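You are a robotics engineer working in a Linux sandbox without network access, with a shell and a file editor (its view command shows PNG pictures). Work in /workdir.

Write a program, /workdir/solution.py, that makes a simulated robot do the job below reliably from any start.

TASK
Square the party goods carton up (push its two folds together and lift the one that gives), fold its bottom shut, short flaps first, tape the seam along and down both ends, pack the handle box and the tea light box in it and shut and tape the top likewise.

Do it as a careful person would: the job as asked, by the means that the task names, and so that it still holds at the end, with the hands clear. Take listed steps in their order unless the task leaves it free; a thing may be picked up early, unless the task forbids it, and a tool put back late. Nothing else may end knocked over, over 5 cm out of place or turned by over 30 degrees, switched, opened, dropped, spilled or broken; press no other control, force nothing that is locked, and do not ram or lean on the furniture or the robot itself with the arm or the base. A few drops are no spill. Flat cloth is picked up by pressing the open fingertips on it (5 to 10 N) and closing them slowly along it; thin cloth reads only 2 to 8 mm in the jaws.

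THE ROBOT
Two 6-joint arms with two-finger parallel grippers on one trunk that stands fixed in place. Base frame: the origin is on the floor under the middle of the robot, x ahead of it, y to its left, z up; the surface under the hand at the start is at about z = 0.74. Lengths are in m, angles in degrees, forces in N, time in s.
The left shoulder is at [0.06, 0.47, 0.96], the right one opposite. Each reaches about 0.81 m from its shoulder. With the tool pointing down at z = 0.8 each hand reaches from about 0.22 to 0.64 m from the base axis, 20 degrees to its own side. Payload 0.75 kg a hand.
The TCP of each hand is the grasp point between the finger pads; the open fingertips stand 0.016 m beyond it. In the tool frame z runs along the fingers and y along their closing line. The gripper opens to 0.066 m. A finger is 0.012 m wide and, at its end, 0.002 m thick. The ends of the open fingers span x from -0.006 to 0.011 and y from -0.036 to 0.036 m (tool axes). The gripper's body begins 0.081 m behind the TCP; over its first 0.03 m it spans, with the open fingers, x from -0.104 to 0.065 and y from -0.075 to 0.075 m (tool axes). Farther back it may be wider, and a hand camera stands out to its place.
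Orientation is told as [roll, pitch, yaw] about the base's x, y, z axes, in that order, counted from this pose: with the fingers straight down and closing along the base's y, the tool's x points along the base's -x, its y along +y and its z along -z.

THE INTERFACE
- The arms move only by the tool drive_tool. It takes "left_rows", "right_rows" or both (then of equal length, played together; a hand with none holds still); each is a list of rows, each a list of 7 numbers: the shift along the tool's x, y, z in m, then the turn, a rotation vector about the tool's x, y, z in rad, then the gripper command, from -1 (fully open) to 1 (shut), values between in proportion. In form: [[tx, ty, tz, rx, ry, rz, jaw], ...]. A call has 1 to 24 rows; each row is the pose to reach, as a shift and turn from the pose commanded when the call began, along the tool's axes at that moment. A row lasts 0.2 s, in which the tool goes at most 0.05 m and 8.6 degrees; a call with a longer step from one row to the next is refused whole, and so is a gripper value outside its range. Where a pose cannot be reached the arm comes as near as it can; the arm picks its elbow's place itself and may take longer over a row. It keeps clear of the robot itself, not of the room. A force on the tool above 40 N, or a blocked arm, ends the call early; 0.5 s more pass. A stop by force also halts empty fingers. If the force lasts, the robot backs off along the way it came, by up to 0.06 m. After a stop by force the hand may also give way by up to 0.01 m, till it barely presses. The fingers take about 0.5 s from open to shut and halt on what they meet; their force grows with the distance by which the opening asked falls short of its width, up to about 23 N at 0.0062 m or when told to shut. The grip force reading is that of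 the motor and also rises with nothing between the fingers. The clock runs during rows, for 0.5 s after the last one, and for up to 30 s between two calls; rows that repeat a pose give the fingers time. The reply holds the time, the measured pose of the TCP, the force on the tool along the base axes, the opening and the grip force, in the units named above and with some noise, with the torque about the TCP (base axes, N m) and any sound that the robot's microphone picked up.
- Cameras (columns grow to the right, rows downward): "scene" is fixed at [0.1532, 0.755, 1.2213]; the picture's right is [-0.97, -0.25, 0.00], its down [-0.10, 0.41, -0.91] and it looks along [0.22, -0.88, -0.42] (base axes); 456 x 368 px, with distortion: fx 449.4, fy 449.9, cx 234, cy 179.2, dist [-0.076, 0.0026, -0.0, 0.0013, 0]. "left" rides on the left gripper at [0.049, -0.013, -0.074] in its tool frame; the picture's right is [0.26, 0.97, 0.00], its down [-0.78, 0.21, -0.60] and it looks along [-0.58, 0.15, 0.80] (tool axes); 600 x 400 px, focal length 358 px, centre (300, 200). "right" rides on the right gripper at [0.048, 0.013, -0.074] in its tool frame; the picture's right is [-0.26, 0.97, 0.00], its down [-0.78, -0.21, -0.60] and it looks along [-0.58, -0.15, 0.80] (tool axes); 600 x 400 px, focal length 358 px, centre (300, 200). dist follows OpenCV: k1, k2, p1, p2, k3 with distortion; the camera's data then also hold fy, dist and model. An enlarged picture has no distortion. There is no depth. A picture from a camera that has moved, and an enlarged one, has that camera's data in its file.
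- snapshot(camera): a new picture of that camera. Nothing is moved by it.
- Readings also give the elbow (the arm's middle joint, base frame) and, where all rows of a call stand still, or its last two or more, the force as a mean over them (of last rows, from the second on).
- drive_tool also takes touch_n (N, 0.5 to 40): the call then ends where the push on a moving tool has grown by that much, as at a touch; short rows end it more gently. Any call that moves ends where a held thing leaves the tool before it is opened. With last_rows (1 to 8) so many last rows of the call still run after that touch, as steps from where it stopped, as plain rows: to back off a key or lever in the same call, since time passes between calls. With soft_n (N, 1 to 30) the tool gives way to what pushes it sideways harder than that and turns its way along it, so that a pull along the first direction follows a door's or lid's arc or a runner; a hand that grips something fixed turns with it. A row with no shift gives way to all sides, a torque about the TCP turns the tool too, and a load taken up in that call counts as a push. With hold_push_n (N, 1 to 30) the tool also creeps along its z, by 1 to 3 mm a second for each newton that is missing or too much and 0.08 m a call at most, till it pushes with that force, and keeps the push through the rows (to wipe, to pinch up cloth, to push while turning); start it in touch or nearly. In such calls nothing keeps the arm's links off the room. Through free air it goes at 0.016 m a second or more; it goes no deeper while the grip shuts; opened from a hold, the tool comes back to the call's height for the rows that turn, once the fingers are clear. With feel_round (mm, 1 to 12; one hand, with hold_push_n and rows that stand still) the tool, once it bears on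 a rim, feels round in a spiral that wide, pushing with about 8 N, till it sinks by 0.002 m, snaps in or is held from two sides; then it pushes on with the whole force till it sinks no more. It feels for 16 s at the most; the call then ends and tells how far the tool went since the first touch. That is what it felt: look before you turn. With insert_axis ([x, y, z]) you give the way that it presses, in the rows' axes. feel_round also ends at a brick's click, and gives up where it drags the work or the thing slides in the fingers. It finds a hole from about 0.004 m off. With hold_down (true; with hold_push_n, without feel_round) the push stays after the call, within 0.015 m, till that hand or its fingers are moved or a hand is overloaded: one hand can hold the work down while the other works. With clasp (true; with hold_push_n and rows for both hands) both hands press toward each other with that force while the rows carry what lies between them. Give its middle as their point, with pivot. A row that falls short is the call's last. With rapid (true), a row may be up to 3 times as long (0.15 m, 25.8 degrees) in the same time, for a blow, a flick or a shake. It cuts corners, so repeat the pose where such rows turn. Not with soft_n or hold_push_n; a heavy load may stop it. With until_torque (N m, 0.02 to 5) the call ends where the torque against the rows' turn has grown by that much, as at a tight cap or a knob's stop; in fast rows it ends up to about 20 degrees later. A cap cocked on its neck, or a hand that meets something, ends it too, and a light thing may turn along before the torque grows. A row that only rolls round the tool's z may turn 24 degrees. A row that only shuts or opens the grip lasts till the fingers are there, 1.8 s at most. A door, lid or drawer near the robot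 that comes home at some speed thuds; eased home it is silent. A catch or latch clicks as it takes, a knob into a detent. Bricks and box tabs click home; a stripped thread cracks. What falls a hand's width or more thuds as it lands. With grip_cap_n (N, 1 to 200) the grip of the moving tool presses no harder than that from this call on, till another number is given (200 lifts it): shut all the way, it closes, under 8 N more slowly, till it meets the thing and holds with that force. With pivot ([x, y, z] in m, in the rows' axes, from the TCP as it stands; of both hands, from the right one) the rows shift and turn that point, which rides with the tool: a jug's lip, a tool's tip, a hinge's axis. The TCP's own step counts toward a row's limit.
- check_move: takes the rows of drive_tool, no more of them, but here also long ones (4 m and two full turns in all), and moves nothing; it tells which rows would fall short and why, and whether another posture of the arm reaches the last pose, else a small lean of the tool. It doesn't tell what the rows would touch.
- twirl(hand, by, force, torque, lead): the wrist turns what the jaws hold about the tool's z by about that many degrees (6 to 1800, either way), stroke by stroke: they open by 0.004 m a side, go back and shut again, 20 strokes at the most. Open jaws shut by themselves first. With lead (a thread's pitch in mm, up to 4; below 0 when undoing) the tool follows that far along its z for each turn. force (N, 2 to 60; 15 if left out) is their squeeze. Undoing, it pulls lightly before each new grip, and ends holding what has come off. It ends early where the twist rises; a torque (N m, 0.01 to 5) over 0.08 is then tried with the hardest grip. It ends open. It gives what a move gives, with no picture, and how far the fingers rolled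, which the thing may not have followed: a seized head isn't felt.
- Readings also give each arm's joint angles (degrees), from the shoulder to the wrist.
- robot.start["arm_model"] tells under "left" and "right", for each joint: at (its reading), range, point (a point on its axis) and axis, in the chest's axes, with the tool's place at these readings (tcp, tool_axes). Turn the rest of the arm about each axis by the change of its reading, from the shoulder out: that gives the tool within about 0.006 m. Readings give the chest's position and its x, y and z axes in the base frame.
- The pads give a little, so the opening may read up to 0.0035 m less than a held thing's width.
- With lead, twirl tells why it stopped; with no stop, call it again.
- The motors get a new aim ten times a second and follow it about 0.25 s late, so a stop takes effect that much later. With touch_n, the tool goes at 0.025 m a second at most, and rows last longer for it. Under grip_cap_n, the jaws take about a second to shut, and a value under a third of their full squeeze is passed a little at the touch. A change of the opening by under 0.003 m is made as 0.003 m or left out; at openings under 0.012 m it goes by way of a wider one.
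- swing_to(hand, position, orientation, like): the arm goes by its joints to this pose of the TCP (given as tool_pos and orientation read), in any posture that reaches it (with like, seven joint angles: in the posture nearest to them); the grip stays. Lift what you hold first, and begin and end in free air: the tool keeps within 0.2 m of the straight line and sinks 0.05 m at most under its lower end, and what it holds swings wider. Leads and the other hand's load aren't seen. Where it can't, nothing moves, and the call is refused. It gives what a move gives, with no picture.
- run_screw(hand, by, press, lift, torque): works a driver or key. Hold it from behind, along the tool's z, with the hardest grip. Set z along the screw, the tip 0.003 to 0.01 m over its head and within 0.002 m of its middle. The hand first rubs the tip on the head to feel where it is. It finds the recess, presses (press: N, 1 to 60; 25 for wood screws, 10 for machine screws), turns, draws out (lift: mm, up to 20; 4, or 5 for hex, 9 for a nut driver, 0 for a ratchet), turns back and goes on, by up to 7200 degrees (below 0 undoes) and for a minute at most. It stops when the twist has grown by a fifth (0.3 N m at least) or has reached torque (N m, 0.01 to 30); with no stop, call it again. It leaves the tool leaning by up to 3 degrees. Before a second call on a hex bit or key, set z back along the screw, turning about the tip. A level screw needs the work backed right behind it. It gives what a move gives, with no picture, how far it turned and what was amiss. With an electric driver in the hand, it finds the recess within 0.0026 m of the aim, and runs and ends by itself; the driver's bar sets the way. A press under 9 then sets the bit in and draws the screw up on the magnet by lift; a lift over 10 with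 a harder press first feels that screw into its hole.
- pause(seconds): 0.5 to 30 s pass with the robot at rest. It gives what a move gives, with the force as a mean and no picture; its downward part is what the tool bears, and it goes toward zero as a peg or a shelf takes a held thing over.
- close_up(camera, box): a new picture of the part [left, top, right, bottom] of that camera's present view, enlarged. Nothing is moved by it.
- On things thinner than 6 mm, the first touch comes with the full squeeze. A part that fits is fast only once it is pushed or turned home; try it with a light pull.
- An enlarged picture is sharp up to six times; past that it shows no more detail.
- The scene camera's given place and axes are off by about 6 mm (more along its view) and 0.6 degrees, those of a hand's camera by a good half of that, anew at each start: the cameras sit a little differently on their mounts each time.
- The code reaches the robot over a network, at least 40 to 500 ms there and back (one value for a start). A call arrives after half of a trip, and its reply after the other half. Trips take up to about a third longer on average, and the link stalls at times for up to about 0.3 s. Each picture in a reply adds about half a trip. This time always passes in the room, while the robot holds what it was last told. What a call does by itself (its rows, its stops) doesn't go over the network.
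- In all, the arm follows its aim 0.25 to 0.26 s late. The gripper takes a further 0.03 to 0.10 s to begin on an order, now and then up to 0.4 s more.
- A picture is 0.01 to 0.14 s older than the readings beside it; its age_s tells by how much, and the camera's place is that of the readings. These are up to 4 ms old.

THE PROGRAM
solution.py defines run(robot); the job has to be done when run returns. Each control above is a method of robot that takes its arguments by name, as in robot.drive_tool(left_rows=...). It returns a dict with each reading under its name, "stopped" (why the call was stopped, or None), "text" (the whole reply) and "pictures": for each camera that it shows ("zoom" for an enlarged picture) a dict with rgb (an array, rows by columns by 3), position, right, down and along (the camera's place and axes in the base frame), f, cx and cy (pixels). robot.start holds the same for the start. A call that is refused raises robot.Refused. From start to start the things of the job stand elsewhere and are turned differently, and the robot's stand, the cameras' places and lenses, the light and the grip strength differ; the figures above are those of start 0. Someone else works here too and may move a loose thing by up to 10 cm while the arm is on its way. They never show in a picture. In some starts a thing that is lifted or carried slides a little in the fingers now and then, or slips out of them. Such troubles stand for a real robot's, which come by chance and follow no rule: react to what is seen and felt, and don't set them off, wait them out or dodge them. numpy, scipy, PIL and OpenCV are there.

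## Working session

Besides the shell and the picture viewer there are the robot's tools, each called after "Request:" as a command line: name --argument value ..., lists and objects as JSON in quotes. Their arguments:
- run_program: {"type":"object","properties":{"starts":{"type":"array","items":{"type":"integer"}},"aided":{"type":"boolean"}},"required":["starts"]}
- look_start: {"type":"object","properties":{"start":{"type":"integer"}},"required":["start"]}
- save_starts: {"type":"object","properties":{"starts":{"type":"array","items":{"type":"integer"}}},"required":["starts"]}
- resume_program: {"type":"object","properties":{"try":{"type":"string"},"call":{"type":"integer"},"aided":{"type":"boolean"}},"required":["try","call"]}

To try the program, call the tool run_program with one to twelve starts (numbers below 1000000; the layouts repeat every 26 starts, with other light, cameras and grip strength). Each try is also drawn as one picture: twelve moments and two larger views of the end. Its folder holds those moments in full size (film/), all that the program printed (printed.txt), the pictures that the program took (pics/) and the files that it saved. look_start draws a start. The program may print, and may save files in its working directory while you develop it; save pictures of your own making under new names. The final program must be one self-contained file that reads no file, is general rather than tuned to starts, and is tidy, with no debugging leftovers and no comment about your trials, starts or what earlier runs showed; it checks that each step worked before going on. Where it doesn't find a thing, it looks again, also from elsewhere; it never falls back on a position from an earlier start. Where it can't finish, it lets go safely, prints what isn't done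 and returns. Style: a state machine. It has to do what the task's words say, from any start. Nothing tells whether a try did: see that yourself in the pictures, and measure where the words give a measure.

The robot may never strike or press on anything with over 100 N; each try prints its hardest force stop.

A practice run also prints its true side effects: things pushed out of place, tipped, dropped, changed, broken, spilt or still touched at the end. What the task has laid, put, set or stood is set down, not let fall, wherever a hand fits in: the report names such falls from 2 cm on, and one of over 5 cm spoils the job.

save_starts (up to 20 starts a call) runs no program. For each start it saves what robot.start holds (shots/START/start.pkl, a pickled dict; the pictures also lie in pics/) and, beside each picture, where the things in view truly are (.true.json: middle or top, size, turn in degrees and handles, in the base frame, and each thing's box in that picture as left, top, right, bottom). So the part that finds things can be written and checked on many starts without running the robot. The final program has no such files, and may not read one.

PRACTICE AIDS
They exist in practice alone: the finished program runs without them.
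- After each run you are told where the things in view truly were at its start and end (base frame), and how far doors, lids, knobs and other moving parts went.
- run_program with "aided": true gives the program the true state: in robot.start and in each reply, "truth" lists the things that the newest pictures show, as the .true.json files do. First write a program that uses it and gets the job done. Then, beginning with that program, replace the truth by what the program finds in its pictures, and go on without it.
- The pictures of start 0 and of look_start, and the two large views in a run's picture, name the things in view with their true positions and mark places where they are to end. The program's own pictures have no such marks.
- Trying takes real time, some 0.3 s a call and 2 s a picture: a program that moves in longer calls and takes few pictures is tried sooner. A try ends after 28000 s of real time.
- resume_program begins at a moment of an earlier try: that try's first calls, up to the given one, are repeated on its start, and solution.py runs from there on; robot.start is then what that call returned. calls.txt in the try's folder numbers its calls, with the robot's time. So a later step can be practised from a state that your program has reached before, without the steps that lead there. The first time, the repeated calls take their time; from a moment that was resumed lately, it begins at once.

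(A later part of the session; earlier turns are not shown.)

```bash
cd /workdir; cat src/a_base.py
```

```text
"""Erects the party goods carton, tapes its bottom, packs the two boxes and tapes its top.

The job is a state machine (see Job): each state looks, acts, checks its result and names the
next state. Lengths are in m, angles in degrees, forces in N, all in the robot's base frame.
"""
import copy
import itertools
import math
from collections import namedtuple

import cv2
import numpy as np
from scipy import ndimage
from scipy.spatial.transform import Rotation

TABLE = 0.74
HANDS = ("left", "right")
SIDE = {"left": 1.0, "right": -1.0}

# The carton: outer half sizes, wall height, flap length, and the flat blank about its front wall.
HALF_LENGTH, HALF_WIDTH, WALL, FLAP, BOARD = 0.1235, 0.0885, 0.121, 0.085, 0.0035
FOLDS = {"left": 0.12, "right": -0.29}
RIM_INVERTED = TABLE + FLAP + WALL
RIM_UPRIGHT = TABLE + 2 * BOARD + WALL
RIM = {"bottom": RIM_INVERTED, "top": RIM_UPRIGHT}
TOP = {end: rim + BOARD for end, rim in RIM.items()}
BOX_SIZES = {"handle box": (0.15, 0.055, 0.038), "tea light box": (0.125, 0.045, 0.036)}

# The tape gun as it lies, from the middle of its roll and the table: where it is gripped, and its roller.
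GUN_GRIP, GUN_ROLLER = np.array([-0.118, -0.0265, 0.029]), np.array([0.105, -0.06, 0.029])
ROLLER_RADIUS, ROLLER_END, TAPE_WIDTH = 0.012, 0.027, 0.048


class Trouble(Exception):
    """A step did not work out."""


class Unseen(Trouble):
    """A thing is not in the pictures where it was looked for."""


class Dropped(Trouble):
    """What the hand held has left it."""


# ---------------------------------------------------------------------------- geometry

def vec(*values):
    return np.array(values, float)


UP = vec(0, 0, 1)


def sind(angle):
    return math.sin(math.radians(angle))


def cosd(angle):
    return math.cos(math.radians(angle))


def wrap(angle, period=360):
    return (angle + period / 2) % period - period / 2


def unit(v):
    return np.asarray(v, float) / np.linalg.norm(v)


def heading(azimuth):
    return vec(cosd(azimuth), sind(azimuth), 0)


def azimuth_of(v):
    return math.degrees(math.atan2(v[1], v[0]))


def rot_x(angle):
    c, s = cosd(angle), sind(angle)
    return np.array([[1, 0, 0], [0, c, -s], [0, s, c]])


def rot_y(angle):
    c, s = cosd(angle), sind(angle)
    return np.array([[c, 0, s], [0, 1, 0], [-s, 0, c]])


def rot_z(angle):
    c, s = cosd(angle), sind(angle)
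    return np.array([[c, -s, 0], [s, c, 0], [0, 0, 1]])


def rotvec(matrix):
    return Rotation.from_matrix(matrix).as_rotvec()


def turned(vector):
    return Rotation.from_rotvec(vector).as_matrix()


class Place(namedtuple("Place", "x y yaw")):
    """Where a thing stands on the table."""

    def point(self, along=0.0, across=0.0, z=0.0):
        return vec(self.x, self.y, 0) + rot_z(self.yaw) @ vec(along, across, z)

    def local(self, point):
        return (point - self.point()) @ rot_z(self.yaw)

    def distance(self, other):
        return math.hypot(self.x - other.x, self.y - other.y)

    def toward(self, other, share):
        return Place(*(a + (b - a) * share for a, b in zip(self, other)))

    def corners(self, length, width):
        return np.array([self.point(a * length / 2, b * width / 2)
                         for a, b in ((1, 1), (-1, 1), (-1, -1), (1, -1))])


# ---------------------------------------------------------------------------- the arms

Pose = namedtuple("Pose", "p R jaw")
OPEN, SHUT = -1.0, 1.0
TIP = vec(0.003, 0, 0.016)
TOOL_DOWN = np.diag([-1.0, 1.0, -1.0])
SHOULDER = {"left": vec(0.06, 0.47, 0.96), "right": vec(0.06, -0.47, 0.96)}
UPPER_ARM, FOREARM, HAND = math.hypot(0.3, 0.06), 0.3, 0.1997
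ELBOW_OFFSET = math.degrees(math.atan2(0.06, 0.3))
WRIST_TO_TOOL = np.array([[0, 0, 1.0], [0, 1, 0], [-1, 0, 0]])
JOINT_LOW, JOINT_HIGH = vec(-175, -104, 2, -175, -105, -175), vec(175, 70, 178, 175, 126, 175)
STIFFNESS = vec(85, 240, 350, 140, 600, 20)


def jaw_for(width):
    return float(np.clip(1 - 2 * width / 0.066, OPEN, SHUT))


def leaning(azimuth, tilt, roll=0):
    """Tool axes with the wrist leaning by tilt toward azimuth and the closing line level.

    With roll 0 the hand's camera is on the lower side, with roll 180 on the upper side.
    """
    return rot_z(azimuth + 180) @ rot_y(-tilt) @ TOOL_DOWN @ rot_z(roll)


def tip_at(point, axes, jaw):
    return Pose(point - axes @ TIP, axes, jaw)


def shifted(pose, shift):
    return pose._replace(p=pose.p + shift)


RESTING = {hand: Pose(vec(0.30, 0.30 * SIDE[hand], 1.20), leaning(100 * SIDE[hand], 18), OPEN) for hand in HANDS}


def forward(hand, q):
    """The tool's place and axes at the joint angles q."""
    side = -SIDE[hand]
    base = rot_z(side * q[0])
    forearm = base @ rot_y(q[1] + q[2] - 90)
    wrist = SHOULDER[hand] + base @ rot_y(q[1] + ELBOW_OFFSET) @ UP * UPPER_ARM + forearm[:, 0] * FOREARM
    axes = forearm @ rot_x(side * q[3]) @ rot_y(q[4]) @ rot_x(side * q[5]) @ WRIST_TO_TOOL
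    return wrist + axes[:, 2] * HAND, axes


def stretch(hand, pose):
    """How far the wrist is from the shoulder."""
    return np.linalg.norm(pose.p - pose.R[:, 2] * HAND - SHOULDER[hand])


def posture(hand, pose, margin=0.0):
    """The joint angles for a pose, with the wrist bent forward, or None where it is out of reach."""
    side, reach = -SIDE[hand], stretch(hand, pose)
    if not 0.1 < reach < UPPER_ARM + FOREARM - 1e-4:
        return None
    wrist = pose.p - pose.R[:, 2] * HAND - SHOULDER[hand]
    at_shoulder = math.acos((UPPER_ARM ** 2 + reach ** 2 - FOREARM ** 2) / (2 * UPPER_ARM * reach))
    at_elbow = math.acos((UPPER_ARM ** 2 + FOREARM ** 2 - reach ** 2) / (2 * UPPER_ARM * FOREARM))
    swing = azimuth_of(wrist)
    lift = math.degrees(math.atan2(math.hypot(*wrist[:2]), wrist[2]) - at_shoulder) - ELBOW_OFFSET
    bend = 180 - math.degrees(at_elbow) + ELBOW_OFFSET
    m = (rot_z(swing) @ rot_y(lift + bend - 90)).T @ pose.R @ WRIST_TO_TOOL.T
    q = vec(side * swing, lift, bend, side * math.degrees(math.atan2(m[1, 0], -m[2, 0])),
            math.degrees(math.acos(np.clip(m[0, 0], -1, 1))), side * math.degrees(math.atan2(m[0, 1], m[0, 2])))
    return q if min((q - JOINT_LOW).min(), (JOINT_HIGH - q).min()) >= margin else None


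def within_reach(hand, *poses):
    """Whether the arm takes all these poses with something to spare."""
    postures = [posture(hand, pose, 4) for pose in poses]
    return (all(q is not None and q[4] > 12 for q in postures)
            and all(stretch(hand, pose) < 0.596 for pose in poses)
            and all(np.abs(a - b).max() < 120 for a, b in zip(postures, postures[1:])))


def viewpoint(hand, target, azimuth=None, distance=0.56):
    """A pose from which the hand's camera sees target between the open fingers."""
    sight = unit(vec(-0.47, 0.12 * SIDE[hand], 0.88))
    camera = vec(0.049, -0.013 * SIDE[hand], -0.074)
    for tilt in range(15, 50, 5):
        axes = leaning(100 * SIDE[hand] if azimuth is None else azimuth, tilt)
        pose = Pose(target - axes @ (distance * sight + camera), axes, OPEN)
        if within_reach(hand, pose) and pose.p[2] > 1.02 and abs(pose.p[1]) < 0.6:
            return pose
    return RESTING[hand]


def pushing(hand, pose, force, point=TIP):
    """The command at which the soft joints keep the hand at pose while its point exerts force."""
    q = posture(hand, pose, -10)
    if q is None:
        raise Trouble(f"the {hand} hand cannot reach where it has to push")

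    def place(angles):
        p, axes = forward(hand, angles)
        return p + axes @ point

    jacobian = np.array([place(q + 0.01 * e) - place(q) for e in np.eye(6)]) / math.radians(0.01)
    return Pose(*forward(hand, q + np.degrees(jacobian @ force / STIFFNESS)), pose.jaw)


class Arms:
    """Drives the hands through poses in the base frame and keeps the latest readings."""

    def __init__(self, robot):
        self.robot = robot
        self.readings = robot.start
        self.heard = ""
        self.command = {hand: self.pose(hand, OPEN) for hand in HANDS}

    def call(self, tool, **arguments):
        try:
            reply = getattr(self.robot, tool)(**arguments)
        except self.robot.Refused as refusal:
            raise Trouble(f"the robot refused: {refusal}") from refusal
        if "left_tool_pos" in reply:
            self.readings = reply
        self.heard += " ".join(line for line in reply["text"].splitlines() if line.startswith("heard"))
        return reply

    def listen(self):
        """The sounds since the last time of asking."""
        heard, self.heard = self.heard, ""
        return heard

    def pose(self, hand, jaw=None):
        turn = Rotation.from_euler("xyz", self.readings[hand + "_orientation"], degrees=True)
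        return Pose(vec(*self.readings[hand + "_tool_pos"]), turn.as_matrix() @ TOOL_DOWN, jaw)

    def tip(self, hand):
        pose = self.pose(hand)
        return pose.p + pose.R @ TIP

    def width(self, hand):
        return self.readings[hand + "_width"]

    def force(self, hand):
        return vec(*self.readings[hand + "_wrist_force"])

    def torque(self, hand):
        return vec(*self.readings[hand + "_ft_torque"])

    def move(self, left=None, right=None, step=0.035, turn=7.0, hold=1, **options):
        """Goes in straight lines through a pose, or a list of poses, for each hand that is given."""
        paths = {hand: path if isinstance(path, list) else [path]
                 for hand, path in zip(HANDS, (left, right)) if path is not None}
        rows = {hand: [self.command[hand]] for hand in paths}
        for index in range(max(len(path) for path in paths.values())):
            legs = {}
            for hand, path in paths.items():
                start, goal = rows[hand][-1], path[min(index, len(path) - 1)]
                legs[hand] = start, goal, rotvec(start.R.T @ goal.R)
            count = max(max(np.linalg.norm(goal.p - start.p) / step, math.degrees(np.linalg.norm(arc)) / turn)
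                        for start, goal, arc in legs.values())
            count = max(1, math.ceil(count - 1e-6))
            for hand, (start, goal, arc) in legs.items():
                rows[hand] += [Pose(start.p + (goal.p - start.p) * share, start.R @ turned(arc * share), goal.jaw)
                               for share in np.arange(1, count + 1) / count]
        rows = {hand: poses[1:] + poses[-1:] * hold for hand, poses in rows.items()}
        for hand, poses in rows.items():
            if posture(hand, poses[-1]) is None:
                raise Trouble(f"the {hand} hand cannot reach {poses[-1].p.round(3)}")
        for first in range(0, len(next(iter(rows.values()))), 24):
            self.drive({hand: poses[first:first + 24] for hand, poses in rows.items()}, options)

    def drive(self, rows, options):
        arguments = dict(options)
        for hand, poses in rows.items():
            p, axes, _ = self.command[hand]
            arguments[hand + "_rows"] = [
                [float(v) for v in (*((pose.p - p) @ axes), *rotvec(axes.T @ pose.R), pose.jaw)] for pose in poses]
        reply = self.call("drive_tool", **arguments)
        stop = reply["stopped"] or next((line for line in reply["text"].splitlines() if "out of reach" in line), None)
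        for hand, poses in rows.items():
            self.command[hand] = self.pose(hand, poses[-1].jaw) if stop else poses[-1]
        if stop:
            raise (Dropped if "left the tool" in stop else Trouble)(stop.split(";")[0])

    def both(self, path_of, **options):
        self.move(**{hand: path_of(hand) for hand in HANDS}, **options)

    def swing(self, left=None, right=None, step=0.035, turn=7.0):
        """Goes by the joints to a pose for each hand that is given."""
        goals = {hand: goal for hand, goal in zip(HANDS, (left, right)) if goal is not None}
        ends = {}
        for hand, goal in goals.items():
            start, end = posture(hand, self.command[hand], -10), posture(hand, goal)
            if start is None:
                start = np.delete(self.readings[hand + "_joint angles"], 2)
            if end is None:
                raise Trouble(f"the {hand} hand cannot reach {goal.p.round(3)}")
            ends[hand] = start, end
        for count in itertools.count(2):
            paths = {hand: [Pose(*forward(hand, start + (end - start) * share), goals[hand].jaw)
                            for share in np.linspace(0, 1, count + 1)] for hand, (start, end) in ends.items()}
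            if all(np.linalg.norm(b.p - a.p) < step and math.degrees(np.linalg.norm(rotvec(a.R.T @ b.R))) < turn
                   for path in paths.values() for a, b in zip(path, path[1:])):
                break
        self.move(**{hand: path[1:] for hand, path in paths.items()}, step=step, turn=turn)

    def settle(self, axes=(1, 1, 1), tolerance=0.0015, **goals):
        """Corrects the commands till the hands read where they should; returns the corrections."""
        for _ in range(4):
            errors = {hand: (goal.p - self.pose(hand).p) * axes for hand, goal in goals.items()}
            if all(np.abs(error).max() < tolerance for error in errors.values()):
                break
            self.move(**{hand: shifted(self.command[hand], np.clip(error, -0.012, 0.012))
                         for hand, error in errors.items()})
        return {hand: self.command[hand].p - goal.p for hand, goal in goals.items()}

    def grip(self, hand, jaw, hold=3, **options):
        self.move(**{hand: self.command[hand]._replace(jaw=jaw)}, hold=hold, **options)
```

```bash
cd /workdir; cat src/c_hands.py
```

```text
# ---------------------------------------------------------------------------- handling the carton

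BLANK_MIDDLE = sum(FOLDS.values()) / 2
ROLLING_AXIS = TABLE + 0.2
OVERBEND = 135
TWIST = 40

# A way to roll: the left hand's wall, the heights of the walls' middle before and after, the clasp's
# offset from it (ahead, up), the angle, and the hands' twist and droop at the outset.
Way = namedtuple("Way", "wall heights offset angle twist droop")
STAND_UP = Way(0, (TABLE + HALF_WIDTH, RIM_INVERTED - WALL / 2), (-0.018, 0.015), 90, 45, 0)
TURN_OVER = Way(-90, (RIM_INVERTED - WALL / 2, RIM_UPRIGHT - WALL / 2), (0, -0.024), -180, 195, 4)


def flap_point(carton, outward, hinge, rim, angle, radius, sideways=0.0):
    """A point just off a flap's outer face; outward is its wall's bearing in the carton's frame."""
    wall = Place(carton.x, carton.y, carton.yaw + outward)
    return wall.point(hinge - radius * sind(angle) + 0.003 * cosd(angle), sideways,
                      rim + radius * cosd(angle) + 0.003 * sind(angle))


class CartonWork:
    """The moves that the two hands make on the carton."""

    def __init__(self, arms):
        self.arms = arms

    def drag(self, start, goal, grips):
        """Slides the flat blank under the fingertips; grips says how far along it each hand presses."""
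        steps = math.ceil(max(start.distance(goal) / 0.02, abs(goal.yaw - start.yaw) / 4, 1))
        places = [start.toward(goal, share) for share in np.linspace(0, 1, steps + 1)]
        paths = {hand: self.pressing_path(hand, places, along) for hand, along in grips.items()}
        if not all(paths.values()):
            return False
        self.arms.swing(**{hand: shifted(path[0], 0.12 * UP) for hand, path in paths.items()})
        self.arms.move(**{hand: shifted(path[0], 0.015 * UP) for hand, path in paths.items()})
        pressed = {hand: [pushing(hand, pose, -(10 if pose.R[2, 2] < -cosd(16) else 20) * UP) for pose in path]
                   for hand, path in paths.items()}
        self.arms.move(**{hand: path[0] for hand, path in pressed.items()}, step=0.012)
        self.arms.move(**pressed, step=0.025, hold=2)
        self.arms.move(**{hand: shifted(path[-1], 0.02 * UP) for hand, path in paths.items()}, step=0.015)
        self.arms.move(**{hand: shifted(path[-1], 0.12 * UP) for hand, path in paths.items()})
        return True

    @staticmethod
    def pressing_path(hand, places, along):
        """The most upright hand that reaches a spot of the blank at all of its places, if any does."""
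        across = float(np.clip(min(place.x for place in places) - 0.35, -0.05, 0.04))
        points = [place.point(along, across, TABLE + 0.011) for place in places]
        lean = azimuth_of(SHOULDER[hand] - np.mean(points, axis=0))
        for tilt in (5, 15, 23, 30):
            path = [tip_at(point, leaning(lean, tilt), SHUT) for point in points]
            if within_reach(hand, shifted(path[0], 0.12 * UP), *path, shifted(path[-1], 0.12 * UP)):
                return path
        return None

    def raise_fold(self, blank, opening):
        """Pushes the two folds together and lifts the right one, till the carton lies open on its side.

        That fold gives only when its upper layer is pushed. So the right hand, leaning outward,
        stands on its outer finger, and the opening sets the height of the inner one.
        """
        arms = self.arms
        along = heading(blank.yaw)
        jaws = {"left": SHUT, "right": jaw_for(opening)}
        axes = {hand: leaning(blank.yaw + 90 - 90 * SIDE[hand], 29, -90 * SIDE[hand]) for hand in HANDS}
        inner = {"left": TIP, "right": TIP + vec(0, opening / 2, 0)}
        standing = {"left": TABLE, "right": TABLE + opening * sind(29)}

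        def finger(hand, point, inward=0.0, down=0.0):
            force = -inward * SIDE[hand] * along - down * UP
            return pushing(hand, Pose(point - axes[hand] @ inner[hand], axes[hand], jaws[hand]), force)

        def beside(hand, rise, down=0.0):
            return finger(hand, blank.point(FOLDS[hand] + SIDE[hand] * 0.018, 0, standing[hand] + rise), 0, down)

        def where(hand):
            pose = arms.pose(hand)
            return pose.p + pose.R @ inner[hand]

        arms.swing(**{hand: beside(hand, 0.13) for hand in HANDS})
        arms.both(lambda hand: beside(hand, 0.02))
        for rise in np.arange(0.002, -0.012, -0.003):
            hovering = [hand for hand in HANDS if rise > 0 or arms.force(hand)[2] < 9]
            if hovering:
                arms.move(**{hand: beside(hand, rise, 8) for hand in hovering}, step=0.006)
        floor, stop = where("left")[2], where("right")
        arms.move(right=finger("right", stop, 0, 12))

        def anchor():
            return blank.point(blank.local(where("left"))[0], 0, floor)

        down, track = 6.5, [anchor()]
        while len(track) < 3 or (len(track) < 10 and np.linalg.norm(track[-1] - track[-3]) > 0.003):
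            arms.move(left=finger("left", anchor(), 15, down), step=0.008)
            down = float(np.clip(down + 800 * (where("left")[2] - floor - 0.002), 3, 10))
            track.append(anchor())
        self.check_clasp((FOLDS["left"] - FOLDS["right"]) / 2)
        jaws["right"] = jaw_for(opening + 0.004)
        corner = where("left")
        arms.move(left=finger("left", corner, 15, 9), right=finger("right", stop, 20, 10), step=0.006, hold=2)
        arms.move(right=finger("right", where("right") + 0.025 * UP, 21), step=0.005, hold=2)
        corner, length = where("left"), np.linalg.norm(where("left") - where("right"))

        def lifting(angle, force):
            point = corner - (length - 0.17 + 0.17 * cosd(angle)) * along + (0.006 + 0.17 * sind(angle)) * UP
            inward, _, up = force * unit(corner - point) @ rot_z(blank.yaw)
            return finger("right", point, inward, -up)

        arms.move(left=finger("left", corner, 11, 8), right=[lifting(20, 18), lifting(30, 14), lifting(38, 11)],
                  step=0.01)
        print("gave", length - np.linalg.norm(where("left") - where("right")))
        gave = np.linalg.norm(where("left") - where("right")) < length - 0.008
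        if gave:
            arms.move(left=finger("left", corner, 9, 8), right=lifting(50, 7), step=0.01)
            axes["left"] = leaning(blank.yaw, 45, -90)
            arms.move(left=finger("left", corner, 5, 6), step=0.01)
            arms.move(right=[lifting(angle, 5) for angle in range(55, 111, 5)], step=0.015)
        else:
            arms.move(right=[lifting(25, 10), lifting(10, 10), lifting(2, 8)], step=0.01)
        arms.move(left=[finger("left", corner + share * (0.55 * along + UP)) for share in (0.005, 0.03, 0.25)],
                  step=0.02)
        if gave:
            arms.move(right=[lifting(angle, 0) for angle in range(115, OVERBEND + 1, 4)], step=0.012, hold=2)
            arms.move(right=[lifting(angle, 0) for angle in range(OVERBEND, 110, -4)], step=0.012)
        arms.move(right=[finger("right", where("right") - distance * axes["right"][:, 2])
                         for distance in (0.01, 0.05, 0.15)], step=0.012)

    def roll(self, start, goal, way):
        """Clasps two opposite walls and turns the carton about the line between the hands.

        The hands stay nearly square to the walls, since a fingertip that leans slides off.
        """
        arms = self.arms
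        half = HALF_WIDTH if way.wall % 180 else HALF_LENGTH
        start_z, goal_z = way.heights

        def palm(hand, place, z, angle, outside):
            frame = rot_z(place.yaw + way.wall - 90)
            offset = vec(way.offset[0], SIDE[hand] * (half + outside), way.offset[1])
            axes = rot_x(SIDE[hand] * way.droop) @ rot_y(way.twist + angle) @ leaning(SIDE[hand] * 90, 90)
            return tip_at(place.point(z=z) + frame @ rot_y(angle) @ offset, frame @ axes, OPEN)

        def clasp(hand, place, z, angle):
            return pushing(hand, palm(hand, place, z, angle, 0), -SIDE[hand] * 22 * heading(place.yaw + way.wall))

        def height(angle):
            return (rot_y(angle) @ vec(way.offset[0], 0, way.offset[1]))[2]

        def tips():
            return np.mean([arms.tip(hand)[2] for hand in HANDS])

        arms.swing(**{hand: palm(hand, start, start_z + 0.2, 0, 0.08) for hand in HANDS})
        arms.both(lambda hand: palm(hand, start, start_z + 0.004, 0, 0.05))
        arms.both(lambda hand: palm(hand, start, start_z + 0.004, 0, 0.01), step=0.012)
        arms.both(lambda hand: clasp(hand, start, start_z + 0.004, 0), step=0.01, hold=2)
        self.check_clasp(half)
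        sag = tips() - start_z - height(0)
        arms.both(lambda hand: [clasp(hand, start.toward(goal, share), ROLLING_AXIS - height(way.angle * share),
                                      way.angle * share) for share in np.linspace(0, 1, abs(way.angle) // 10 + 1)]
                  + [clasp(hand, goal, goal_z + 0.02, way.angle)], step=0.02, turn=5.1)
        self.check_clasp(half)
        drop = tips() - (goal_z + height(way.angle) + sag) + 0.004
        arms.both(lambda hand: shifted(arms.command[hand], -drop * UP), step=0.008)
        arms.both(lambda hand: palm(hand, goal, goal_z + 0.005, way.angle, 0.03), step=0.01)
        arms.both(lambda hand: palm(hand, goal, goal_z + 0.2, way.angle, 0.09))

    def check_clasp(self, half):
        span = np.linalg.norm(self.arms.tip("left") - self.arms.tip("right"))
        print("span", round(span - 2 * half, 4))
        if abs(span - 2 * half) > 0.025:
            raise Trouble("the carton is not between the hands")

    def steer(self, start, goal, rim):
        """Slides and turns the carton, holding it by the long flap that stands nearer to the right hand."""
        arms = self.arms

        def hand(place, rise, jaw):
            point = place.point(0, HALF_WIDTH - BOARD / 2, rim + FLAP - 0.03 + rise)
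            return tip_at(point, leaning(place.yaw + 180, 12), jaw)

        arms.swing(right=hand(start, 0.07, OPEN))
        trim = arms.settle(right=hand(start, 0.07, OPEN))["right"]
        arms.move(right=shifted(hand(start, 0, OPEN), trim), step=0.015)
        arms.grip("right", SHUT, hold=4, grip_cap_n=200)
        print("flap", arms.width("right"))
        if not 0.0005 < arms.width("right") < 0.008:
            raise Trouble("the flap is not between the fingers")
        steps = math.ceil(max(abs(goal.yaw - start.yaw) / 5, 1))
        arms.move(right=[shifted(hand(start.toward(goal, share), 0.004, SHUT), trim)
                         for share in np.linspace(0, 1, steps + 1)], step=0.015)
        arms.settle(axes=(1, 1, 0), tolerance=0.003, right=hand(goal, 0, SHUT))
        arms.grip("right", OPEN)
        arms.move(right=shifted(arms.command["right"], 0.08 * UP), step=0.025)

    def break_creases(self, fingers):
        """Folds two opposite flaps halfway in, the left one first, along the poses that fingers gives.

        A fresh crease resists and then gives at once, so the other hand braces its own flap near the hinge.
        """
        arms = self.arms
        stages = [(-8, 0.07, 80), (10, 0.07, 72), (25, 0.068, 58), (40, 0.064, 48), (52, 0.055, 48)]
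        arms.swing(**{hand: shifted(fingers(hand, -50, 0.085, 55), 0.09 * UP) for hand in HANDS})
        arms.both(lambda hand: fingers(hand, -35, 0.075, 78))
        arms.settle(tolerance=0.003, **{hand: fingers(hand, -35, 0.075, 78) for hand in HANDS})
        arms.move(left=fingers("left", *stages[0]),
                  right=[fingers("right", -25, 0.045, 80), fingers("right", 6, 0.04, 80)], step=0.015, hold=0)
        arms.move(left=[fingers("left", *stage) for stage in stages[1:] + [(58, 0.028, 52)]], step=0.015, hold=0)
        arms.move(right=[fingers("right", *stage) for stage in [(-16, 0.045, 80), (-12, 0.07, 80)] + stages],
                  step=0.015, hold=0)

    def break_short_flaps(self, carton, rim):
        """Folds both short flaps in for the first time; the open fingers keep the limp carton from shearing."""

        def fingers(hand, angle, radius, tilt):
            outward = 90 - 90 * SIDE[hand]
            point = flap_point(carton, outward, 0.12, rim, angle, radius)
            return tip_at(point, leaning(carton.yaw + outward, tilt, 180), OPEN)

        self.break_creases(fingers)
        self.arms.both(lambda hand: [fingers(hand, angle, 0.052, 46) for angle in (65, 85, 50, 15)]
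                       + [shifted(fingers(hand, -10, 0.07, 40), 0.06 * UP)], step=0.02)

    def crease_short_flaps(self, carton, rim):
        """Presses both short flaps in against their walls, so that they stay below the rim when let go.

        The hands are twisted, which lets their bodies sink in between the long flaps. Where the
        carton is out of square, the flaps' corners catch on the rim, and a sway frees them.
        """
        arms = self.arms

        def finger(hand, angle, radius, tilt, sway=0.0):
            outward = 90 - 90 * SIDE[hand]
            point = flap_point(carton, outward, 0.12, rim, angle, radius, sway)
            return tip_at(point, leaning(carton.yaw + outward, tilt, 180 + TWIST * SIDE[hand]), SHUT)

        def pressing(hand, tilt):
            while stretch(hand, finger(hand, 152 - tilt, 0.05, tilt)) > 0.59:
                tilt += 2
            return pushing(hand, finger(hand, 152 - tilt, 0.05, tilt), 9 * SIDE[hand] * heading(carton.yaw) - 3 * UP)

        arms.swing(**{hand: shifted(finger(hand, 5, 0.06, 25), 0.09 * UP) for hand in HANDS})
        arms.both(lambda hand: finger(hand, 5, 0.065, 25))
        arms.both(lambda hand: [finger(hand, 58, 0.055, 25), finger(hand, 80, 0.048, 22)], step=0.015, hold=0)
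        for sway in (0, -0.008, -0.016, 0.008, 0.016, -0.012, -0.024, 0):
            arms.both(lambda hand: pushing(hand, finger(hand, 108, 0.045, 18, sway), -8 * UP), step=0.008, hold=2)
            if max(arms.tip(hand)[2] for hand in HANDS) < rim - 0.006:
                break
        else:
            raise Trouble("the short flaps do not pass the rim")
        arms.both(lambda hand: [finger(hand, 125, 0.045, 10), finger(hand, 140, 0.045, 8)], step=0.015, hold=0)
        for lean in (0, 13, -13, 0):
            arms.both(lambda hand: pressing(hand, lean * SIDE[hand] if lean else 5), step=0.012, turn=4, hold=3)
        arms.both(lambda hand: [finger(hand, angle, 0.045, 6) for angle in (135, 110, 85)]
                  + [shifted(finger(hand, 85, 0.04, 5), 0.04 * UP), shifted(finger(hand, 85, 0.03, 15), 0.12 * UP)],
                  step=0.02)

    def shut_long_flaps(self, carton, rim):
        """Folds both long flaps down and leaves the left hand astride the seam, holding them."""
        arms = self.arms

        def fingers(hand, angle, radius=0.058, tilt=45, rise=0.0):
            outward = -90 * SIDE[hand]
            point = flap_point(carton, outward, 0.085, rim + BOARD, angle, radius, -0.03 * SIDE[hand]) + rise * UP
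            return tip_at(point, leaning(carton.yaw + outward, tilt), OPEN)

        self.break_creases(fingers)
        arms.both(lambda hand: [fingers(hand, angle) for angle in (60, 72, 85)]
                  + [pushing(hand, fingers(hand, 90), -14 * UP)], step=0.015)
        arms.move(left=[fingers("left", angle) for angle in (75, 55, 35, 20)] + [fingers("left", 20, rise=0.04)],
                  step=0.02)

        def astride(across, height):
            return tip_at(carton.point(0.078, across, rim + BOARD + height), leaning(carton.yaw - 22, 30), OPEN)

        arms.move(left=[astride(-0.05, 0.10), astride(-0.04, 0.06)])
        trim = arms.settle(axes=(1, 1, 0), left=astride(-0.04, 0.06))["left"]
        arms.move(left=[shifted(astride(*stage), trim) for stage in ((-0.02, 0.04), (-0.008, 0.025), (0, 0.008))],
                  step=0.012)
        arms.move(left=pushing("left", shifted(astride(0, 0), trim), -13 * UP), step=0.01)
        arms.move(right=[fingers("right", 90, rise=0.02), fingers("right", 30, 0.08, rise=0.02),
                         fingers("right", -45, 0.09, rise=0.06)], step=0.02)

    def lift_left(self):
        """Takes the left hand off the carton's top and to the side."""
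        lifted = shifted(self.arms.pose("left", OPEN), 0.025 * UP)
        self.arms.move(left=[lifted, shifted(lifted, vec(0.02, 0.2, 0.04))], step=0.025)

    def watch_from_left(self, carton, top):
        """Turns the left hand's camera on the carton's top from the side, clear of the gun's way."""
        sight, camera = unit(vec(-0.34, 0.12, 0.93)), vec(0.049, -0.013, -0.074)
        axes = leaning(86, 60, 180)
        self.arms.swing(left=Pose(carton.point(-0.015, 0, top) - axes @ (0.37 * sight + camera), axes, OPEN))

    def steady(self, carton, top):
        """Presses on the left flap from the side, clear of the seam, so that the carton does not slide."""
        arms = self.arms

        def fingers(across, height):
            return tip_at(carton.point(0, across, top + height), leaning(carton.yaw - 90, 30, 180), OPEN)

        arms.swing(left=fingers(-0.2, 0.06))
        arms.move(left=fingers(-0.056, 0.015), step=0.025)
        trim = arms.settle(axes=(1, 1, 0), left=fingers(-0.056, 0.015))["left"]
        arms.move(left=pushing("left", shifted(fingers(-0.066, 0), trim), -18 * UP), step=0.01)
```

```bash
cd /workdir; cat src/f_job.py
```

```text
# ---------------------------------------------------------------------------- the job

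WORK = {"bottom": Place(0.395, -0.045, 90), "top": Place(0.365, -0.045, 90)}
TAPING = {"bottom": Place(0.365, -0.125, 167), "top": Place(0.39, -0.11, 167)}
GUN_AREA, BLANK_AREA, BOX_AREA = vec(0.47, -0.61, TABLE), vec(0.40, -0.22, TABLE), vec(0.45, 0.14, TABLE)
LOOKS = ((0, 0.56, vec(0, 0, 0)), (25, 0.6, vec(-0.04, 0.05, 0)), (-25, 0.52, vec(0.04, -0.05, 0)))
OPENINGS = (0.020, 0.0165, 0.0235)


class Job:
    """The state machine. Each state returns the name of the next one, or None at the end."""

    def __init__(self, robot):
        self.arms = Arms(robot)
        self.eyes = Eyes(self.arms)
        self.work = CartonWork(self.arms)
        self.box_work = BoxWork(self.arms, self.eyes)
        self.gun_work = GunWork(self.arms, self.eyes)
        self.end = "bottom"
        self.carton = self.gun = self.gun_home = self.blank_goal = None
        self.boxes, self.parked = {}, set()
        self.to_pack = list(BOX_SIZES)
        self.lifts = 0
        self.roller = ROLLER_IN_HAND

    def see(self, target, find, hands=HANDS, azimuth=100):
        """Turns the hands' cameras on target and calls find; where that fails, looks from elsewhere."""
        for turn, distance, shift in LOOKS:
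            self.arms.swing(**{hand: viewpoint(hand, target + shift, (azimuth + turn) * SIDE[hand], distance)
                               for hand in hands})
            try:
                return find()
            except Unseen as unseen:
                last = unseen
        raise last

    def see_gun(self):
        return self.see(self.gun.point(-0.03, z=TABLE) if self.gun else GUN_AREA, self.eyes.gun, ("right",), -125)

    def see_lying(self):
        target = self.carton.point(-0.05, z=TABLE + 0.04) if self.carton else BLANK_AREA
        self.carton, opening = self.see(target, lambda: self.eyes.lying(flat=not self.lifts))
        return opening

    def see_standing(self, *stages, hands=HANDS):
        seen = self.see(self.carton.point(z=RIM[self.end] - 0.06),
                        lambda: self.eyes.standing(self.carton, self.end, stages, hands + ("scene",)), hands)
        self.carton = seen.place
        return seen

    def survey(self):
        self.gun = self.gun_home = self.see_gun()
        self.blank_goal = Place(0.39, max(-0.09, self.gun.y + 0.053 + 0.45), 90)
        return "make_room"

    def make_room(self):
        """Moves each box that lies in the way, or where it cannot be taken for packing, to the left."""
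        self.boxes = self.see(BOX_AREA, lambda: self.eyes.boxes(self.to_pack))
        outlines = {name: place.corners(*BOX_SIZES[name][:2]) for name, place in self.boxes.items()}
        row = self.blank_goal.y + 0.305
        for name in sorted(self.boxes, key=lambda name: self.boxes[name].x):
            if outlines[name][:, 1].min() < row - (0.07 if name in self.parked else 0.045) or not self.packing_grasp(name, self.boxes[name]):
                self.park(name, row, [outline for other, outline in outlines.items() if other != name])
                self.parked.add(name)
                return "make_room"
        return "place_blank"

    @staticmethod
    def packing_grasp(name, place):
        return next((grasp for grasp in PACKING_GRASPS if can_grasp(name, place, grasp)), None)

    def park(self, name, row, others):
        place = self.boxes[name]
        slots = [Place(x, row + shift, 0) for shift in (0, 0.04, 0.08) for x in (0.365, 0.55, 0.34, 0.58, 0.61, 0.46)]
        slots = [slot for slot in slots if self.packing_grasp(name, slot)
                 and all(gap_between(slot.corners(*BOX_SIZES[name][:2]), other) > 0.03 for other in others)]
        for grasp in (grasp for grasp in ANY_GRASP if can_grasp(name, place, grasp)):
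            for slot, turn in itertools.product(slots, (0, 180)):
                slot, level = slot._replace(yaw=turn), grasp._replace(roll=0)
                if can_grasp(name, slot, level):
                    print("park", name, place, grasp, slot)
                    self.box_work.put(name, slot, level, self.box_work.pick(name, place, grasp))
                    return
        raise Trouble(f"the {name} cannot be moved out of the way")

    def place_blank(self):
        """Slides the flat carton to where both hands reach its folds."""
        goal = self.blank_goal
        if self.see_lying() > 45:
            return "stand_up"
        if self.carton.distance(goal) < 0.02 and abs(self.carton.yaw - goal.yaw) < 7:
            return "square_up"
        if self.work.drag(self.carton, goal, {"left": 0.07, "right": -0.2}):
            self.carton = goal
            return "place_blank"
        nearer = Place(min(self.carton.x, goal.x), goal.y, self.carton.yaw)
        if self.work.drag(self.carton, nearer, {"right": BLANK_MIDDLE}):
            self.carton = nearer
            return "place_blank"
        raise Trouble("the flat carton is out of reach")

    def square_up(self):
        self.lifts += 1
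        self.work.raise_fold(self.carton, OPENINGS[(self.lifts - 1) % len(OPENINGS)])
        return "stand_up"

    def stand_up(self):
        opening = self.see_lying()
        if opening < 45:
            return "place_blank"
        middle = Place(*self.carton.point(-HALF_WIDTH * cosd(opening))[:2], self.carton.yaw)
        self.work.roll(middle, WORK["bottom"], STAND_UP)
        self.carton = WORK["bottom"]
        return "fold_short_flaps"

    def fold_short_flaps(self):
        """Folds the short flaps in till they stay below the rim by themselves."""
        folded = min(self.see_standing(UPRIGHT, BROKEN, CREASED).short_flaps)
        if folded > 75:
            return "turn_for_taping"
        if folded < 12:
            self.work.break_short_flaps(self.carton, RIM[self.end])
        else:
            self.work.crease_short_flaps(self.carton, RIM[self.end])
        return "fold_short_flaps"

    def steer_to(self, goal, stage):
        """Takes the carton to goal; tells whether it was there already."""
        carton = self.see_standing(stage).place
        if carton.distance(goal) < 0.015 and abs(carton.yaw - goal.yaw) < 6:
            return True
        self.work.steer(carton, goal, RIM[self.end])
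        self.carton = goal
        return False

    def turn_for_taping(self):
        return "fold_long_flaps" if self.steer_to(TAPING[self.end], CREASED) else "turn_for_taping"

    def fold_long_flaps(self):
        self.work.shut_long_flaps(self.carton, RIM[self.end])
        if min(self.see_standing(CLOSED, SPRUNG, hands=("right",)).long_flaps) < 70:
            raise Trouble("a long flap has escaped the hand")
        return "take_gun"

    def take_gun(self):
        self.gun = self.gun_home = self.gun_work.take(self.see_gun())
        return "tape"

    def tape(self):
        taping, top = Taping(self.arms, self.eyes, self.carton, self.end), TOP[self.end]
        self.gun_work.carry_out()
        taping.line_up()
        self.carton, self.roller = taping.carton, taping.roller
        print("far rips", taping.wall(taping.up_far_wall, 0), taping.over_far_edge())
        self.work.lift_left()
        self.work.watch_from_left(self.carton, top)
        taping.watch()
        taping.roll_to(0.025, watched=True)
        self.work.steady(self.carton, top)
        taping.roll_to(0.085)
        taping.off_near_edge()
        print("near rips", taping.wall(taping.down_near_wall, 0))
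        taping.cut()
        self.work.lift_left()
        self.work.watch_from_left(self.carton, top)
        self.eyes.bare_seam(self.carton, self.end)
        return "return_gun"

    def return_gun(self):
        self.gun_work.carry_back()
        self.gun_work.put_back(self.gun_home, self.roller)
        self.gun = self.see_gun()
        return "turn_over" if self.end == "bottom" else "finish"

    def turn_over(self):
        self.work.roll(self.see_standing(CLOSED, SPRUNG).place, TAPING["bottom"], TURN_OVER)
        self.carton, self.end = TAPING["bottom"], "top"
        return "turn_back"

    def turn_back(self):
        return "pack" if self.steer_to(WORK["top"], UPRIGHT) else "turn_back"

    def pack(self):
        name = self.to_pack[0]
        carton = self.see_standing(UPRIGHT).place
        place = self.see(self.boxes[name].point(z=TABLE), lambda: self.eyes.boxes([name]), ("left",))[name]
        height = self.box_work.pick(name, place, self.packing_grasp(name, place))
        self.box_work.pack(name, carton, 20 if len(self.to_pack) == 2 else -15, height)
        self.to_pack.remove(name)
        return "pack" if self.to_pack else "fold_short_flaps"

    def finish(self):
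        self.see_standing(CLOSED, SPRUNG)
        return None
```

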